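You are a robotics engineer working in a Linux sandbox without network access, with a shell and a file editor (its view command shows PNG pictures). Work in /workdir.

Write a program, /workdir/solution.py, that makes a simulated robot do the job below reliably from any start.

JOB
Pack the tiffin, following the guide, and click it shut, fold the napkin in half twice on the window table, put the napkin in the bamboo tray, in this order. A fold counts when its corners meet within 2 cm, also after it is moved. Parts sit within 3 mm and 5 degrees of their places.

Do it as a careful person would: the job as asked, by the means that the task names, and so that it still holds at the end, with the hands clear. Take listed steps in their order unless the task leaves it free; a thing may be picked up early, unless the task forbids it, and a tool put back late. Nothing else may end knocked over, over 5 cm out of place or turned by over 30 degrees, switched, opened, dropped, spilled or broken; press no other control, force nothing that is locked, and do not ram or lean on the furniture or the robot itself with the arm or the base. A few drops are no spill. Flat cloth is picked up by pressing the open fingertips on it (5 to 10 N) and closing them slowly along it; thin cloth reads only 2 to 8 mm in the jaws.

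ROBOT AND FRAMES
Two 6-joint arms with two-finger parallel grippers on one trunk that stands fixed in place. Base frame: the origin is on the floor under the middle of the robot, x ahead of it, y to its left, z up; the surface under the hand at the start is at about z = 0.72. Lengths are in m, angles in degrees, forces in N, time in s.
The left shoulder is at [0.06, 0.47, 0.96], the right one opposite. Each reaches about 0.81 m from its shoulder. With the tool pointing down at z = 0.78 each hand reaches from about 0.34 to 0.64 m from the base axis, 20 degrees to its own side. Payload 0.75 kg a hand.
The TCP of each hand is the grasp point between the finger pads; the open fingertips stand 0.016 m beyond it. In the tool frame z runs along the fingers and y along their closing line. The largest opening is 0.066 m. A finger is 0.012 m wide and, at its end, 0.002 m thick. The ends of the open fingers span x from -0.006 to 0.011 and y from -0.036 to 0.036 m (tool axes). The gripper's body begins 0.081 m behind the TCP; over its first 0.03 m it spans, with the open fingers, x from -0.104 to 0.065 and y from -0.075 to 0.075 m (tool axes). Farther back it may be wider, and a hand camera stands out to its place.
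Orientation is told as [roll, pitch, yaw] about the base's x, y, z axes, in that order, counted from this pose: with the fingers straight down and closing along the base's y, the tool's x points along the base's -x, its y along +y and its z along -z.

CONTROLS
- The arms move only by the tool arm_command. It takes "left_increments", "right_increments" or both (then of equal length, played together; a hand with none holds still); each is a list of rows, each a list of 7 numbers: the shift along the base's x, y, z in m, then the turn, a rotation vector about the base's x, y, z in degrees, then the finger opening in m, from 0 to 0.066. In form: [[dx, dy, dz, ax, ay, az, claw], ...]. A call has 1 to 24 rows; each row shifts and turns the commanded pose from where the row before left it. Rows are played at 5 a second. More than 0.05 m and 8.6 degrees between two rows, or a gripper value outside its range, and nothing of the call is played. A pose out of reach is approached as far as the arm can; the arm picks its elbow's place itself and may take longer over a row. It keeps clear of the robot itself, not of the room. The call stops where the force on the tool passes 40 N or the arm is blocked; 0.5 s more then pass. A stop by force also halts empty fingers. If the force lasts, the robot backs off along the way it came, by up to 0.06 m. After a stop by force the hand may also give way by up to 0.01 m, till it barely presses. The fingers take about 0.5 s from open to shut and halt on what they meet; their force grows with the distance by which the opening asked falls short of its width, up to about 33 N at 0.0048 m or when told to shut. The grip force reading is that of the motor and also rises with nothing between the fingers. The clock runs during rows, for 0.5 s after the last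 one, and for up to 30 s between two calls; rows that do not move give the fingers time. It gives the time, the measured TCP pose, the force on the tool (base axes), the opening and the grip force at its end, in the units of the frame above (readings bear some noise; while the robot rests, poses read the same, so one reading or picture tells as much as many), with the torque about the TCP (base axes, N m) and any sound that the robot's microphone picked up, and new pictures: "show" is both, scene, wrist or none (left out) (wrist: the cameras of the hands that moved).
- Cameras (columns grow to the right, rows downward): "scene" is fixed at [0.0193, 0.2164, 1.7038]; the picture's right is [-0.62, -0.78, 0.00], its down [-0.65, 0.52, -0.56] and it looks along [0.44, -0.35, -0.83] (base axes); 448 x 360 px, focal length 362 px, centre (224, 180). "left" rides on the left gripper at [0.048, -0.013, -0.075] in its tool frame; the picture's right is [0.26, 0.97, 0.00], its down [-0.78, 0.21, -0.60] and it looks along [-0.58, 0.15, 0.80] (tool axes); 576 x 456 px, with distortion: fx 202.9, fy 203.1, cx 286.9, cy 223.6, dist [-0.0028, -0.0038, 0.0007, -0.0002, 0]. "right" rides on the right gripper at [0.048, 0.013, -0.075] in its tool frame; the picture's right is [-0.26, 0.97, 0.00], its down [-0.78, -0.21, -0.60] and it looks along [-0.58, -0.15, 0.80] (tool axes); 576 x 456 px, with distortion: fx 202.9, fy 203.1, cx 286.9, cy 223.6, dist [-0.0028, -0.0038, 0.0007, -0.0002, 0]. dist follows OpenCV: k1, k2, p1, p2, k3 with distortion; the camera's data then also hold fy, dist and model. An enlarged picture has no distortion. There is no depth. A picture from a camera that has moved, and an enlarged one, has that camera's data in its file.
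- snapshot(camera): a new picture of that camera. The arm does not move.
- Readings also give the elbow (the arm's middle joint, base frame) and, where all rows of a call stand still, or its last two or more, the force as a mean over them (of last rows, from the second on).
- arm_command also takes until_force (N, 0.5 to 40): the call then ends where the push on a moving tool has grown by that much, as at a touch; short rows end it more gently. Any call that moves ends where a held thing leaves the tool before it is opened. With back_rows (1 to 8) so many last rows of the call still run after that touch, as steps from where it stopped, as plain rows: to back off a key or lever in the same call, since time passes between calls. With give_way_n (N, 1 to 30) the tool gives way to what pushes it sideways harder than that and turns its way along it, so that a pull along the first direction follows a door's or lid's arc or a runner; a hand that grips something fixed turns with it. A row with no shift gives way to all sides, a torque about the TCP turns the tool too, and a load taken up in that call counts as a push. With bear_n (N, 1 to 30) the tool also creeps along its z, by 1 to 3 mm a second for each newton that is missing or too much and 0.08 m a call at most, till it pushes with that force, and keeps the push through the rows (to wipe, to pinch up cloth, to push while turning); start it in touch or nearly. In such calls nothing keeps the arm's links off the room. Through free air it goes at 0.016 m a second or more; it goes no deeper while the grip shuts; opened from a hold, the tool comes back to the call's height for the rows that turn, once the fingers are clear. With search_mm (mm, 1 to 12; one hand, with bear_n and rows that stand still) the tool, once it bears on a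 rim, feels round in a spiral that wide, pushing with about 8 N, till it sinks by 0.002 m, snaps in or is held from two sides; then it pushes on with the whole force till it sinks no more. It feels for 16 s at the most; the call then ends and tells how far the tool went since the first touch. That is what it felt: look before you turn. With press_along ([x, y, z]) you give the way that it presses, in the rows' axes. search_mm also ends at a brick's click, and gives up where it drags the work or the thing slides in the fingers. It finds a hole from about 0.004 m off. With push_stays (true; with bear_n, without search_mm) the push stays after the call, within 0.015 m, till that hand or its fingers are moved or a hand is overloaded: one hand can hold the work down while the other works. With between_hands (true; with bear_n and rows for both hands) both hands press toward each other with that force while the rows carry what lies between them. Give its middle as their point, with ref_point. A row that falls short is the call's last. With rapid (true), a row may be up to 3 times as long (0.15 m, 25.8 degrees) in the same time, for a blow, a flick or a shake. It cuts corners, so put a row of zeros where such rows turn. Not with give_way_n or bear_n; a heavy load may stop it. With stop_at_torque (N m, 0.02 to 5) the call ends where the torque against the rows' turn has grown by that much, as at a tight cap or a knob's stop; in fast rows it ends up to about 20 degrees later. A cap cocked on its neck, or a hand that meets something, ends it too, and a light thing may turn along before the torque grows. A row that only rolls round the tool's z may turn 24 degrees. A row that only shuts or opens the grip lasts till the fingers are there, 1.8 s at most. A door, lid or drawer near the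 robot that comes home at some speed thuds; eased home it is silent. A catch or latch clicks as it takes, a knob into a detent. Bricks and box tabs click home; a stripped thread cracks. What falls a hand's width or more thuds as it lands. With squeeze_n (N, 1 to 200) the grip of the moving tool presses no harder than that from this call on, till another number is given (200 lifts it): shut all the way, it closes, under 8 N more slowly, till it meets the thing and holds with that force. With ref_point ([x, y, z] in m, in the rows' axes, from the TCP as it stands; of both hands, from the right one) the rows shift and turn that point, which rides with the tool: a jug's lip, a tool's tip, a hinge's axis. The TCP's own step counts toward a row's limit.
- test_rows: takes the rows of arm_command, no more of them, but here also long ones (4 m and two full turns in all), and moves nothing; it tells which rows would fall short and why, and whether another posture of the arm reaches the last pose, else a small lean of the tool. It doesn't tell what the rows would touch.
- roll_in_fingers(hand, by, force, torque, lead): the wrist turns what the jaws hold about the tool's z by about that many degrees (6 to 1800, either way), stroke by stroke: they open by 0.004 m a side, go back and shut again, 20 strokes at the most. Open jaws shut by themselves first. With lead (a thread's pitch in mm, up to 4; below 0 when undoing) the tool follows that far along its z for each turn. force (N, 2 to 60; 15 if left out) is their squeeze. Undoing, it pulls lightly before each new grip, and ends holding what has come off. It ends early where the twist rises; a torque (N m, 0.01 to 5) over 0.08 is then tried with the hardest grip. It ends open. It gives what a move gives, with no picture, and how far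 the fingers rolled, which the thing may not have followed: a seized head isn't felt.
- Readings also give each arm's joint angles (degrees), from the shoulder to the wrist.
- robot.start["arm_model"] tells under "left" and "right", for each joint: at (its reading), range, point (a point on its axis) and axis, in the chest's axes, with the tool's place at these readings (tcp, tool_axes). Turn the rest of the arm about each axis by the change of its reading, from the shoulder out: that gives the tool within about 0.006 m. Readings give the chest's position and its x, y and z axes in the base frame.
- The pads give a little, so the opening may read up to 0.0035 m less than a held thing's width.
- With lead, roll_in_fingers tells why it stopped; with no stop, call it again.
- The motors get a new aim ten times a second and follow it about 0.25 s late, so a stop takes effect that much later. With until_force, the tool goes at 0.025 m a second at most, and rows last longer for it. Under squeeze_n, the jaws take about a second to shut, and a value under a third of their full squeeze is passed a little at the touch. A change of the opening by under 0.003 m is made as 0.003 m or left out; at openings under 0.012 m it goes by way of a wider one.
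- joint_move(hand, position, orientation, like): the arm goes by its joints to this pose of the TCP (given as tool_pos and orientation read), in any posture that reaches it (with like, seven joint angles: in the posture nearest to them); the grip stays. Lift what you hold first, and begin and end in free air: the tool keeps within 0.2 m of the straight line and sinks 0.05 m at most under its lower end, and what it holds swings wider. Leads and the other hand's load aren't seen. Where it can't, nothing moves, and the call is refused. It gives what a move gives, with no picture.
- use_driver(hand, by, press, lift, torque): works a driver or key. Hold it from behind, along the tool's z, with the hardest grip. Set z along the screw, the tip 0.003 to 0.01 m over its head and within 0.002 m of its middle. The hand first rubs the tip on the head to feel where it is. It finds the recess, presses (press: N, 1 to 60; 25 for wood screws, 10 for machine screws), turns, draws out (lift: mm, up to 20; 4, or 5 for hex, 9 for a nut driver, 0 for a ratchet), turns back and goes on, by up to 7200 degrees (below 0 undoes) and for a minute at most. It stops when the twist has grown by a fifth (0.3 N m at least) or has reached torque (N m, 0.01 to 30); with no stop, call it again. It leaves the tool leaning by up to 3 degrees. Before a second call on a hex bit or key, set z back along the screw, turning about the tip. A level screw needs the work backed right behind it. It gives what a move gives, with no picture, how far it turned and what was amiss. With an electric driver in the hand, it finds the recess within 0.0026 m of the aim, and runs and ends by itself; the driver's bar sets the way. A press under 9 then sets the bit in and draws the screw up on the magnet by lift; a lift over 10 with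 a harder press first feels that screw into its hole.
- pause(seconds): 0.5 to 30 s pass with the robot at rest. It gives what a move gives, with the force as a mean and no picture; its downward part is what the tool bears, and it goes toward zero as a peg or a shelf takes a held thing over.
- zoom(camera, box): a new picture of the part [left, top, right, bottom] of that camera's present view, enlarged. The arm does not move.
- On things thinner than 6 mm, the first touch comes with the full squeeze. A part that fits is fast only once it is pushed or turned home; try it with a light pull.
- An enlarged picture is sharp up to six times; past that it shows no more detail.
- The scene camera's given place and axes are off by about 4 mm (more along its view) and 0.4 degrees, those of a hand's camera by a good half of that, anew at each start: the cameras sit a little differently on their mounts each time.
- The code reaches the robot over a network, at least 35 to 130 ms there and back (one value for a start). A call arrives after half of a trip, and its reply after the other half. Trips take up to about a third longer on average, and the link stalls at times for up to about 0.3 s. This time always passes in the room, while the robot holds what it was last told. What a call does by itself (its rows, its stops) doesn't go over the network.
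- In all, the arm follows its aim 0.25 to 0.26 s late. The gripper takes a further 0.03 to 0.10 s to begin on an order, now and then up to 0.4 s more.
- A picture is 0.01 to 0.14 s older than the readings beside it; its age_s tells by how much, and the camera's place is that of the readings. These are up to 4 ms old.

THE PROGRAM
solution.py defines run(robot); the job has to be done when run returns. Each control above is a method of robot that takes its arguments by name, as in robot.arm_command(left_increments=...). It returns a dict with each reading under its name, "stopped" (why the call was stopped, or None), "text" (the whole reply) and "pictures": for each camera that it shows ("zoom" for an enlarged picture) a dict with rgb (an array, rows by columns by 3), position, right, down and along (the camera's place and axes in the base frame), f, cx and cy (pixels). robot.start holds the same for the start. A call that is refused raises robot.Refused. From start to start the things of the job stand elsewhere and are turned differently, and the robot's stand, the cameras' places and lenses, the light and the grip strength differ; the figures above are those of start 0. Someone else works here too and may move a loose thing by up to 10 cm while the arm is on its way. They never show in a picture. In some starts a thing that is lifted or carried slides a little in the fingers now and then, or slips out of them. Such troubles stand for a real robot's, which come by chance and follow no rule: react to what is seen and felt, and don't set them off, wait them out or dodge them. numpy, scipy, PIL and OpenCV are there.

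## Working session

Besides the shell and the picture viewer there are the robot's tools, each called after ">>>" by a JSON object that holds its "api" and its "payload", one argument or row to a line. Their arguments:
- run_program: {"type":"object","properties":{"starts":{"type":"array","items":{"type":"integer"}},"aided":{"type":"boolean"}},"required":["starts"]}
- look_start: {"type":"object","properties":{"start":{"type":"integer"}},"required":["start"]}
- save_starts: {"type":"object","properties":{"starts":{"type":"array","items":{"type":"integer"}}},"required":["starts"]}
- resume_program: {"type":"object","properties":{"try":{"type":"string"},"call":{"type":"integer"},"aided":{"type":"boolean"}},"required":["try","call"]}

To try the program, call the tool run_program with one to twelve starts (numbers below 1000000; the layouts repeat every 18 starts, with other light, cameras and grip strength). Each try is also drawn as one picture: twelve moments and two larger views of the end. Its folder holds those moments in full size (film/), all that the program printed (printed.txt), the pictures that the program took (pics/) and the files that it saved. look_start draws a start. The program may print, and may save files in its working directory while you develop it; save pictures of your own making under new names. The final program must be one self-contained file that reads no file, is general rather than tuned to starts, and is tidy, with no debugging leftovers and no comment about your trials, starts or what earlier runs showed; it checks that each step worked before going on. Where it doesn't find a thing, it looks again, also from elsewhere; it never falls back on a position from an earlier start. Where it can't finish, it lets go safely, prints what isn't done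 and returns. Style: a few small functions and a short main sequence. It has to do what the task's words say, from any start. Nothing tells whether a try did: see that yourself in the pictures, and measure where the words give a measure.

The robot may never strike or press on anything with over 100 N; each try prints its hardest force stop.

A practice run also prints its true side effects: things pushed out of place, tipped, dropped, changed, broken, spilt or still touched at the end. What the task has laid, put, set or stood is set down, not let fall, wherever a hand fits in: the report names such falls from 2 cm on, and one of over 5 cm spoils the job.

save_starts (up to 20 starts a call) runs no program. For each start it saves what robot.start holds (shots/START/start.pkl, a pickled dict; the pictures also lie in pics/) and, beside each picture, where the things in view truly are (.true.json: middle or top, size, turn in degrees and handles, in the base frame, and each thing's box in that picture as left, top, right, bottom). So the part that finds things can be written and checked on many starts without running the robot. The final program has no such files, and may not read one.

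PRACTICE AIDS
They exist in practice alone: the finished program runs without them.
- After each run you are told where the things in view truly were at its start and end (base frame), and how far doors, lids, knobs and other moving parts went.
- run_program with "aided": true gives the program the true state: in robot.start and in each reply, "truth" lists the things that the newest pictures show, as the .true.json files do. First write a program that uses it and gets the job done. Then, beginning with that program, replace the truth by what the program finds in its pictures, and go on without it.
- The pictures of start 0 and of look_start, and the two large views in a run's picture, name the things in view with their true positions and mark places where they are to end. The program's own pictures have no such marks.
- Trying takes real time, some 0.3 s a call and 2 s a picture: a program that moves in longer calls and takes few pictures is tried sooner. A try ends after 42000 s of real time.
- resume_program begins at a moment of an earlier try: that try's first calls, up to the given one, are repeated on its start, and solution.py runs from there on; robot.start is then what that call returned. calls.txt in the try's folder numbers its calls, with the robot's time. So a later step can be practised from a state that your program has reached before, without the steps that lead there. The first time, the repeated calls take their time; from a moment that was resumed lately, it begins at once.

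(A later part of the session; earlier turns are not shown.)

View /workdir/v/a.png

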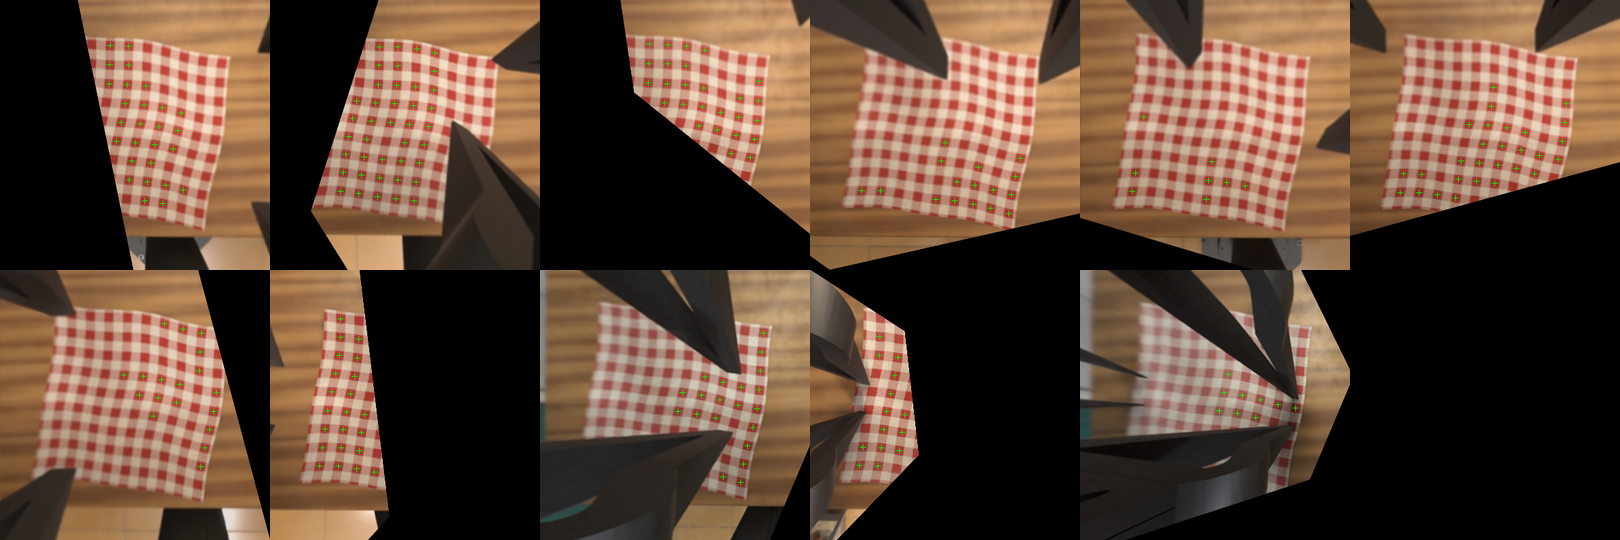

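```bash
cd /workdir; cat > a.py <<'E'
from off import *
from scipy.spatial import cKDTree
def check_marks(view,centre,half=.24):
    plan=Plan(centre[:2],half,.001); rgb,seen=plan.lay(view,view.rgb,TABLE_Z)
    red,green,blue=np.moveaxis(rgb,2,0); tone=cv2.GaussianBlur((red-2*green+blue)/(red+green+blue+20),(0,0),4)
    low=cv2.erode(tone,disc(16))
    peaks=(tone==cv2.dilate(tone,disc(10)))&(tone>.08)&(tone-low>.06)&(cv2.erode(np.uint8(seen>.5),disc(11),borderValue=0)>0)
    i,j=np.nonzero(peaks); 
    di=(tone[i+2,j]-tone[i-2,j])/(2*tone[i,j]-tone[i+2,j]-tone[i-2,j]); dj=(tone[i,j+2]-tone[i,j-2])/(2*tone[i,j]-tone[i,j+2]-tone[i,j-2])
    pts=np.c_[plan.xy[i,j]+.001*np.c_[di,dj],np.full(len(i),TABLE_Z)]
    return view.project(pts[np.linalg.norm(pts-view.pos,axis=1)<2.0*(view.pos[2]-TABLE_Z)])
def joint(d,views,centre,verbose=True):
    arms=[d.R,d.L]; one=np.r_[np.radians([1.5,1.5,1.5,3,3,3]),[.002]*3,[.002]*3]; spread=np.r_[one,one,.02,.02,.05]
    first=np.r_[np.zeros(24),d.board]; x=np.r_[d.R.offsets,d.R.mount,d.L.offsets,d.L.mount,d.board]
    readings=[v.arm.forward(v.q)[0] for v in views]; px=[check_marks(v,centre) for v in views]
    def place(x):
        for v in views: k=12*arms.index(v.arm); v.place(x[k:k+6],x[k+6:k+12])
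    def misfit(x,marks):
        place(x); errors=[(x-first)/spread]
        for view,reading,(rim,fingers) in zip(views,readings,marks):
            errors.append((view.tcp-reading)/.006)
            for points,(_,pixels,outward) in ((on_board(x[24:],rim[0]),rim),(view.from_tool(fingers[0]),fingers)):
                miss=((view.project(points)-pixels)*outward).sum(1); errors.append(miss/(1+(miss/soft)**2)**.25)
        g=np.vstack([v.ground(p,TABLE_Z+.001)[:,:2] for v,p in zip(views,px)])
        miss=(g[pairs[:,0]]-g[pairs[:,1]]).ravel()/.002; errors.append(wt*miss/(1+miss**2)**.25); misfit.m=miss*2
        return np.concatenate(errors)
    for reach in (6,3,3):
        soft=reach/8; place(x); marks=[(board_marks(v,x[24:],reach),finger_marks(v,reach)) for v in views]
        g=np.vstack([v.ground(p,TABLE_Z+.001)[:,:2] for v,p in zip(views,px)]); pairs=cKDTree(g).query_pairs(.012,output_type='ndarray'); wt=.4
        misfit(x,marks); m0=np.sqrt(np.mean(misfit.m**2))
        x=least_squares(misfit,x,x_scale=spread,args=(marks,),max_nfev=10).x; misfit(x,marks)
        if verbose and reach==6: print('pairs',len(pairs),'rms %.2f'%m0,end=' ')
    print('-> %.2f'%np.sqrt(np.mean(misfit.m**2)),'dR',np.degrees(x[:6]-d.R.offsets).round(1),'dL',np.degrees(x[12:18]-d.L.offsets).round(1),'db',((x[24:]-d.board)*1e3).round(1))
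    d.R.offsets,d.R.mount,d.L.offsets,d.L.mount,d.board=x[:6],x[6:12],x[12:18],x[18:24],x[24:]
    for v in d.views: v.place(v.arm.offsets,v.arm.mount)
    g=np.vstack([v.ground(p,TABLE_Z+.001)[:,:2] for v,p in zip(views,px)]); t=cKDTree(g)
    return np.array([np.median(g[k],0) for k in t.query_ball_point(g,.006)])
def pnp(v,M,centre):
    px=check_marks(v,centre); g=v.ground(px,.721)[:,:2]; dist,k=cKDTree(M).query(g); px=px[dist<.012]; W=np.c_[M[k[dist<.012]],np.full(len(px),.721)]
    if len(px)<6: return None
    tip=v.from_tool(TIP); pos,rot=v.pos.copy(),v.rot.copy()
    def f(x):
        v.pos=tip+x[:3]+turn(x[3:])@(pos-tip); v.rot=turn(x[3:])@rot; return (v.project(W)-px).ravel()
    x=least_squares(f,np.zeros(6),loss='soft_l1',f_scale=.5).x; r=f(x); v.pos,v.rot=pos,rot
    return 'n%d r%.1f dtip %s drot %s tipz %.1f tilt %.1f'%(len(px),np.median(abs(r)),(x[:3]*1e3).round(1),np.degrees(x[3:]).round(1),(tip+x[:3])[2]*1e3,np.degrees((turn(x[3:])@v.tool)[2,1]))
def napt(v): return [o for o in v.truth if o['name']=='napkin'][0]
if __name__=='__main__':
  for n in (3,5):
    d=load(f'data/s39_{n}.pkl',n); c=np.array(napt(d.views[11])['centre'])
    print([len(check_marks(v,c)) for v in d.views[:21]])
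    M=joint(d,d.views[:15],c)
    for v in d.views[11:21]: print(v.tag,v.arm.side,pnp(v,M,c))
E
python3 a.py
```

```text
[14, 0, 0, 0, 3, 4, 64, 54, 45, 70, 79, 85, 75, 30, 43, 14, 13, 11, 6, 11, 5]
pairs 1512 rms 1.85 -> 0.43 dR [ 0.3 -0.  -0.1  0.   0.  -0.1] dL [-0.   0.1 -0.6  0.2  0.5  0.3] db [0.6 1.7 6.4]
 left n85 r0.1 dtip [-0.7 -0.6  0.2] drot [ 0.  -0.1 -0.1] tipz 943.1 tilt 0.1
 left n75 r0.0 dtip [-0.4 -0.3 -0. ] drot [ 0.1 -0.1 -0. ] tipz 946.1 tilt -0.0
 left n30 r0.2 dtip [-0.6  0.7  0.1] drot [-0.3 -0.2  0.1] tipz 834.4 tilt 0.4
 right n43 r0.1 dtip [ 0.3  0.7 -0.9] drot [ 0.  -0.   0.1] tipz 821.4 tilt 0.4
above left n14 r0.3 dtip [-0.7  0.3  0.4] drot [-0.5 -0.3  0.2] tipz 735.3 tilt -0.1
above right n13 r0.1 dtip [ 0.3  0.2 -0.9] drot [ 0.2 -0.   0.1] tipz 733.3 tilt 0.2
touched left n11 r0.3 dtip [-1.8  0.1  1.9] drot [ 0.2 -0.4  0.2] tipz 722.8 tilt -1.1
touched right n7 r0.3 dtip [-1.  -0.8 -1.4] drot [ 1.  -0.6  0.3] tipz 721.9 tilt -1.3
pressed left n11 r0.3 dtip [-1.5  0.3  1.8] drot [ 0.3 -0.5  0.2] tipz 722.8 tilt -1.0
pressed right None
[23, 0, 0, 0, 2, 9, 57, 57, 33, 81, 91, 80, 87, 35, 40, 22, 11, 17, 5, 16, 4]
pairs 1621 rms 3.09 -> 0.43 dR [ 0.4 -0.1  0.1  0.1 -0.1 -0.2] dL [ 0.   1.  -1.8  0.1  1.2  0.7] db [ 1.2  0.5 10.1]
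 left n80 r0.0 dtip [-0.2 -0.6  0.1] drot [ 0.  -0.  -0.1] tipz 942.9 tilt 0.6
 left n87 r0.0 dtip [0.5 0.1 0.1] drot [-0.1  0.1 -0. ] tipz 945.2 tilt 0.1
 left n35 r0.2 dtip [0.9 0.7 0.1] drot [-0.3  0.2  0.1] tipz 830.8 tilt 1.0
 right n40 r0.1 dtip [ 1.  -0.7  0.2] drot [0.1 0.2 0.3] tipz 825.2 tilt 0.8
above left n23 r0.2 dtip [0.7 0.2 0.7] drot [-0.4  0.2 -0. ] tipz 734.3 tilt 0.6
above right n11 r0.1 dtip [ 0.4 -0.7  0.8] drot [0.2 0.1 0.3] tipz 736.0 tilt 0.2
touched left n16 r0.2 dtip [-0.1  0.3  1.8] drot [ 0.2 -0.2  0.2] tipz 722.9 tilt -0.7
touched right None
pressed left n16 r0.2 dtip [-0.3  0.5  1.6] drot [ 0.2 -0.1  0.2] tipz 722.6 tilt -0.2
pressed right None
```

```bash
cd /workdir; cp src/70_napkin.py old/70_napkin_B3.py; python3 - <<'E'
s=open('src/40_calib.py').read()
a=s.index('def calibrate(arm')
s=s[:a]+'''def disc(radius):
    return cv2.getStructuringElement(cv2.MORPH_ELLIPSE, (2 * int(radius) + 1,) * 2)


def check_marks(view):
    """The pixels of the middles of the napkin's red checks."""
    plan = Plan((0.42, 0.1), 0.27, 0.001)
    rgb, seen = plan.lay(view, view.rgb, TABLE_Z)
    tone = cv2.GaussianBlur((rgb @ [1, -2, 1]) / (rgb.sum(2) + 20), (0, 0), 4)
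    clear = cv2.erode(np.uint8(seen > 0.5), disc(11), borderValue=0) > 0
    i, j = np.nonzero(clear & (tone == cv2.dilate(tone, disc(10))) & (tone > np.maximum(0.08, cv2.erode(tone, disc(16)) + 0.06)))
    sides = np.array([[tone[i + 2, j], tone[i, j + 2]], [tone[i - 2, j], tone[i, j - 2]]])
    points = np.c_[plan.xy[i, j] + 0.001 * ((sides[0] - sides[1]) / (2 * tone[i, j] - sides.sum(0))).T, np.full(len(i), TABLE_Z)]
    return view.project(points[np.linalg.norm(points - view.pos, axis=1) < 2 * (view.pos[2] - TABLE_Z)])


def calibrate(views, board, reaches=(30, 20, 12, 6, 3, 3)):
    """Fit the arms' joint offsets, their cameras' mounts and the board's place to these views.

    They show the board's edges and the fingers; some also show the same checks of the napkin.
    """
    arms = list(dict.fromkeys(view.arm for view in views))
    spread = np.r_[0.02, 0.02, 0.05, np.tile(np.r_[np.radians([1.5, 1.5, 1.5, 3, 3, 3]), [0.002] * 6], len(arms))]
    x = np.r_[board, *[np.r_[arm.offsets, arm.mount] for arm in arms]]
    first, readings = np.r_[board, np.zeros(len(x) - 3)], [view.arm.forward(view.q)[0] for view in views]

    def place(x):
        for arm, values in zip(arms, x[3:].reshape(-1, 2, 6)):
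            arm.offsets, arm.mount = values
        for view in views:
            view.place(view.arm.offsets, view.arm.mount)
        return np.vstack([view.ground(pixels, TABLE_Z + 0.001)[:, :2] for view, pixels in zip(views, checks)])

    def misfit(x):
        spots = place(x)
        misses = [(spots[pairs[:, 0]] - spots[pairs[:, 1]]).ravel() / 0.005]
        for view, (rim, fingers) in zip(views, marks):
            for points, (_, pixels, outward) in ((on_board(x[:3], rim[0]), rim), (view.from_tool(fingers[0]), fingers)):
                misses.append(((view.project(points) - pixels) * outward).sum(1))
        miss, strays = np.concatenate(misses), np.ravel([view.tcp for view in views]) - np.ravel(readings)
        return np.r_[(x - first) / spread, strays / 0.006, miss / (1 + (8 * miss / reach) ** 2) ** 0.25]

    for reach in reaches:
        checks = [check_marks(view) if reach < 8 and len(arms) > 1 else np.zeros((0, 2)) for view in views]
        pairs = cKDTree(place(x)).query_pairs(0.012, output_type="ndarray")
        marks = [(board_marks(view, x[:3], reach), finger_marks(view, min(reach, 12))) for view in views]
        x = least_squares(misfit, x, x_scale=spread, max_nfev=12).x
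    return x[:3], sum(len(rim[0]) for rim, _ in marks), float(np.median(np.abs(misfit(x))))
'''
open('src/40_calib.py','w').write(s)
s=open('src/10_head.py').read()
s=s.replace('from scipy.spatial.transform','from scipy.spatial import cKDTree\nfrom scipy.spatial.transform'); open('src/10_head.py','w').write(s)
s=open('src/70_napkin.py').read()
s=s.replace('''def disc(radius):
    return cv2.getStructuringElement(cv2.MORPH_ELLIPSE, (2 * int(radius) + 1,) * 2)


''','')
open('src/70_napkin.py','w').write(s)
s=open('t_common.py').read()
s=s.replace("s.board,n,e=calibrate(R,V,b,[.02,.02,.05]); print('calib',n,round(e,2))","s.board,n,e=calibrate(V,b); s.V=V; print('calib',n,round(e,2))")
a=s.index('def calibL(d)'); b=s.index('def mine')
s=s[:a]+'''def calibL(d):
    L,R=d.L,d.R; V=list(d.V)
    for x,y,z,yaw in [(0.36,0.0,0.9,-90),(0.36,0.04,0.92,40)]:
        R.move(*R.reaching(np.array([x,y,z]),hand_pose(D(yaw)))); V.append(d.look(R,tag='right'))
    R.move(np.array([.3,-.42,.95]),hand_pose(0))
    for x,y,z,yaw,lean,w in [(0.36,0.02,0.96,-90,0,.066),(0.45,0.06,0.9,-120,0,.04),(0.33,-0.06,0.92,-50,15,.066),(0.33,0.08,0.95,0,0,.04),(0.38,0.12,0.86,70,0,.066)]:
        L.opening=w; L.move(np.array([x,y,z]),hand_pose(D(yaw),D(lean),D(yaw))); V.append(d.look(L,tag='left'))
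    d.board,n,e=calibrate(V,d.board); print('calibL',n,round(e,2))
'''+s[b:]
open('t_common.py','w').write(s)
E
./build.sh t.py 2>&1; cat > a.py <<'E'
from off import *
import time
for n in (3,5,10,14):
    d=load(f'data/s39_{n}.pkl',n); d.L.offsets=d.L.mount=np.zeros(6); t=time.time()
    V=d.views[:11]; 
    for v in V: v.place(v.arm.offsets,v.arm.mount)
    b,k,e=calibrate(V,d.board); print(n,k,round(e,2),b,np.degrees(d.R.offsets).round(1),np.degrees(d.L.offsets).round(1),round(time.time()-t,1))
    tb=d.true('blue board')[0]; print('   true',tb['centre'],tb['yaw'])
E
python3 a.py
```

```text
3 422 0.09 [ 0.439 -0.489  0.004] [-0.2 -0.1 -0.2  1.1 -0.7  1.7] [-0.  -0.3  1.1 -1.  -1.  -0.9] 6.8
   true [0.435, -0.49, 0.724] -90.0
5 423 0.13 [ 0.438 -0.49  -0.002] [-1.6 -0.6  0.6  4.5 -1.3 -2. ] [-0.2 -0.8  1.7 -0.3 -1.5 -2.6] 6.2
   true [0.435, -0.49, 0.724] -90.0
10 476 0.11 [ 0.437 -0.486  0.014] [ 0.4  0.3 -0.6 -2.8  1.7 -2.2] [ 1.4 -0.8  1.6 -2.3 -3.1 -5.5] 6.6
   true [0.44, -0.48, 0.724] -88.0
14 490 0.15 [ 0.49  -0.438  0.009] [ 0.7 -0.1 -0.1 -0.6 -1.8 -1.9] [-1.6 -1.   2.   2.3  1.2  0.9] 6.2
   true [0.485, -0.44, 0.724] -90.0
```

```bash
cd /workdir; python3 - <<'E'
s=open('src/70_napkin.py').read()
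s=s.replace("middle + 0.08 * unit(shift) + 0.02 * UP","middle + 0.08 * unit(shift) + 0.012 * UP").replace("bear_n=3, press","bear_n=6, press")
s=s.replace("at((max(0.385, table_edge + 0.135), 0.105), TABLE_Z)","at((max(0.4, table_edge + 0.14), 0.105), TABLE_Z)")
s=s.replace("(HANGING + 0.025) * UP","(HANGING + 0.035) * UP")
open('src/70_napkin.py','w').write(s)
s=open('t_naph.py').read()
s=s.replace("        if tag in('above','touched','pressed','shut'):\n            for A in d.spots: d.look(A,tag)\n","        if tag in('pressed','shut'):\n            for A in d.spots: d.look(A,tag)\n")
s=s.replace("1.3*(mid-box[0])","mid-box[0]")
s=s.replace("if tag in('left','end') else ()","if tag in('left','end','placed','laid') else ()")
open('t_naph.py','w').write(s)
E
cat > t14.py <<'E'
def tc(d):
    d.scene(P(.4,-.08,.76),.3) if not DRY else 0
    return np.array([mine(d,k) for k in corners(d)]) if not DRY else np.array([P(.53,-.01,.72),P(.27,-.01,.72),P(.27,-.01,.72),P(.53,-.01,.72)])
def fold2(d,box,mode,w=.032):
    L,R=d.L,d.R; middle,sides,angle=box; ahead,across=heading(angle),heading(angle+np.pi/2); signs={L:1,R:-1}
    rots={a:hand_pose(angle+s*np.pi/2,.28,angle-s*np.pi/2) for a,s in signs.items()}
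    g={a:middle-sides[0]/2*ahead+s*sides[1]/2*across for a,s in signs.items()}; L.opening=R.opening=w
    for h in (.2,.11): settle({a:a.reaching(g[a]+.03*ahead+h*UP,rots[a]) for a in signs},h/8)
    cs={a:Cloth([look(a)],g[a],.1).corner(g[a],ahead,-s*across) if not DRY else g[a] for a,s in signs.items()}; DEBUG('corners',list(cs.values()))
    cs={a:g[a] if c is None else c for a,c in cs.items()}
    spots={a:cs[a]+(.012+w/2)*ahead-s*.02*across for a,s in signs.items()}; DEBUG('spots',spots)
    poses={a:tip_pose(spots[a],rots[a]) for a in signs}; pinch(poses)
    half=unit(at(L.tip-R.tip,0))*(gap(*spots.values())-.002)/2; holds={a:(s*half,rots[a]) for a,s in signs.items()}
    start=at(L.tip+R.tip,2*TABLE_Z)/2; angle=bearing(half)-np.pi/2
    settle(carry(holds,angle,[(start+.03*UP,0)]),.003); DEBUG('lifted')
    def lower():
        c=tc(d); c=c[np.argsort(np.linalg.norm(c-R.tip,axis=1)+5*(c[:,2]<.726))]; return c[2:].mean(0) if not DRY else (P(.27,-.04,.72) if mode=='S' else P(.53,-.01,.72))
    if mode=='flip':
        carry(holds,angle,[(start+x*ahead+z*UP,0) for x,z in((.01,.055),(.06,.085),(.11,.085),(.16,.055))],.012); DEBUG('over')
        goal=at(lower(),TABLE_Z)+.02*across-(.012+w)*ahead+half
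        settle(carry(holds,angle,[(goal+.012*UP,0)],.008),.002); DEBUG('placed'); wide=.045
    else:
        spin=-angle; o=P(.285,-.0,TABLE_Z); H=NAPKIN-.012-w
        carry(holds,angle,[(start+x*X+z*UP,0) for x,z in((.02,.07),(.06,.16))]+[(o+(H+.03)*UP,spin)]*4); DEBUG('hang')
        carry(holds,angle,[(o+x*X+z*UP,spin) for x,z in((.02,H+.002),(.09,H-.025),(.17,.1),(.15,.085),(.08,.06))],.012); DEBUG('laid')
        goal=at(lower(),TABLE_Z)+.02*Y+.02*X+turn(spin*UP)@half
        settle(carry(holds,angle,[(goal+.012*UP,spin)],.008),.002); DEBUG('placed'); wide=.02
    L.opening=R.opening=wide; play({a:[[0]*6+[k] for k in(.012,wide,wide)] for a in signs})
    settle({a:(a.pos+.08*UP,a.rot) for a in signs},.02); DEBUG('left')
def to_tray(d,mode,w=.044):
    R=d.R; c=tc(d); tray=mine(d,d.true('bamboo tray')[0]['centre']); out=heading(D(-135 if mode=='S' else -45))
    tip=c[(c@out).argmin()]; mid=c.mean(0); spot=at(mid+((tip-mid)@out-.012-w/2)*out,TABLE_Z+.002)
    if DRY: spot=P(.3,-.02,.722) if mode=='S' else P(.5,.02,.722)
    yaw=bearing(out)+np.pi/2; R.opening=w
    pose=R.reaching(spot,hand_pose(yaw),wrap(yaw-1,np.pi)+1); R.move(pose[0]+.08*UP,pose[1]); DEBUG('spots',{R:spot}); pinch({R:pose})
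    holds={R:(np.zeros(3),hand_pose(yaw))}; end=at(tray,TRAY_FLOOR)+.07*out; H=.184-.012-w
    settle({R:(pose[0]+.03*UP,pose[1])},.004); DEBUG('lifted')
    carry(holds,0,[(spot-.04*out+.1*UP,0),(at(spot-.06*out,.76+H),0)]+[(at(end-.17*out,.76+H),0)]*3); DEBUG('hang')
    settle(carry(holds,0,[(end+x*out+z*UP,0) for x,z in((-.14,H),(-.09,H-.03),(-.03,.035),(0,.012))],.012),.003); DEBUG('placed')
    R.grip(.02,3); R.move(R.pos+.1*UP); DEBUG('left')
def run(robot):
    d=Dev(robot); L,R=d.L,d.R; hook(d)
    mode=os.environ.get('MODE') or ('S' if int(1e3*d.true('napkin')[0]['centre'][0]+1e3*d.true('napkin')[0]['centre'][1])%2 else 'flip'); print('MODE',mode)
    try:
        L.move(P(.3,.3,.95)); d.calib(); calibL(d)
        napkin_steps(d,[1]); box=survey(L,P(.41,.03,TABLE_Z)); print('CALL survey',L.reply['t']); fold2(d,box,mode); park(L); print('CALL fold2',L.reply['t']); to_tray(d,mode); R.move(P(.3,-.5,.95)); DEBUG('end')
    finally: d.save()
E
cat t_common.py t_naph.py t14.py > t.py; ./build.sh t.py; MODE=S DRY=1 python3 dry.py 3 2>&1| tail -3;  MODE=flip DRY=1 python3 dry.py 14 2>&1| tail -3; python3 - <<'E'
import json
for n in range(18):
    o=[t for t in json.load(open(f'/workdir/shots/{n}/pics/000_scene.true.json'))['things'] if t['name']=='napkin']
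    print(n,o and (o[0]['centre'][:2],int(1e3*o[0]['centre'][0]+1e3*o[0]['centre'][1])%2),end='; ')
E
```

```text
CALL survey 100.60000000000002
CALL fold2 137.60000000000005
dry ok 166.80000000000007 71
CALL survey 100.60000000000001
CALL fold2 129.00000000000003
dry ok 161.60000000000005 70
0 ([0.421, 0.065], 0); 1 ([0.452, 0.172], 0); 2 ([0.445, 0.134], 1); 3 ([0.433, 0.092], 1); 4 ([0.361, 0.124], 1); 5 ([0.371, 0.098], 1); 6 ([0.429, 0.079], 0); 7 ([0.403, 0.103], 0); 8 ([0.398, 0.098], 0); 9 ([0.445, 0.154], 1); 10 ([0.437, 0.136], 1); 11 ([0.433, 0.131], 0); 12 ([0.392, 0.161], 1); 13 ([0.478, 0.127], 1); 14 ([0.516, 0.141], 1); 15 ([0.506, 0.154], 0); 16 ([0.43, 0.123], 1); 17 ([0.355, 0.082], 1); 
```

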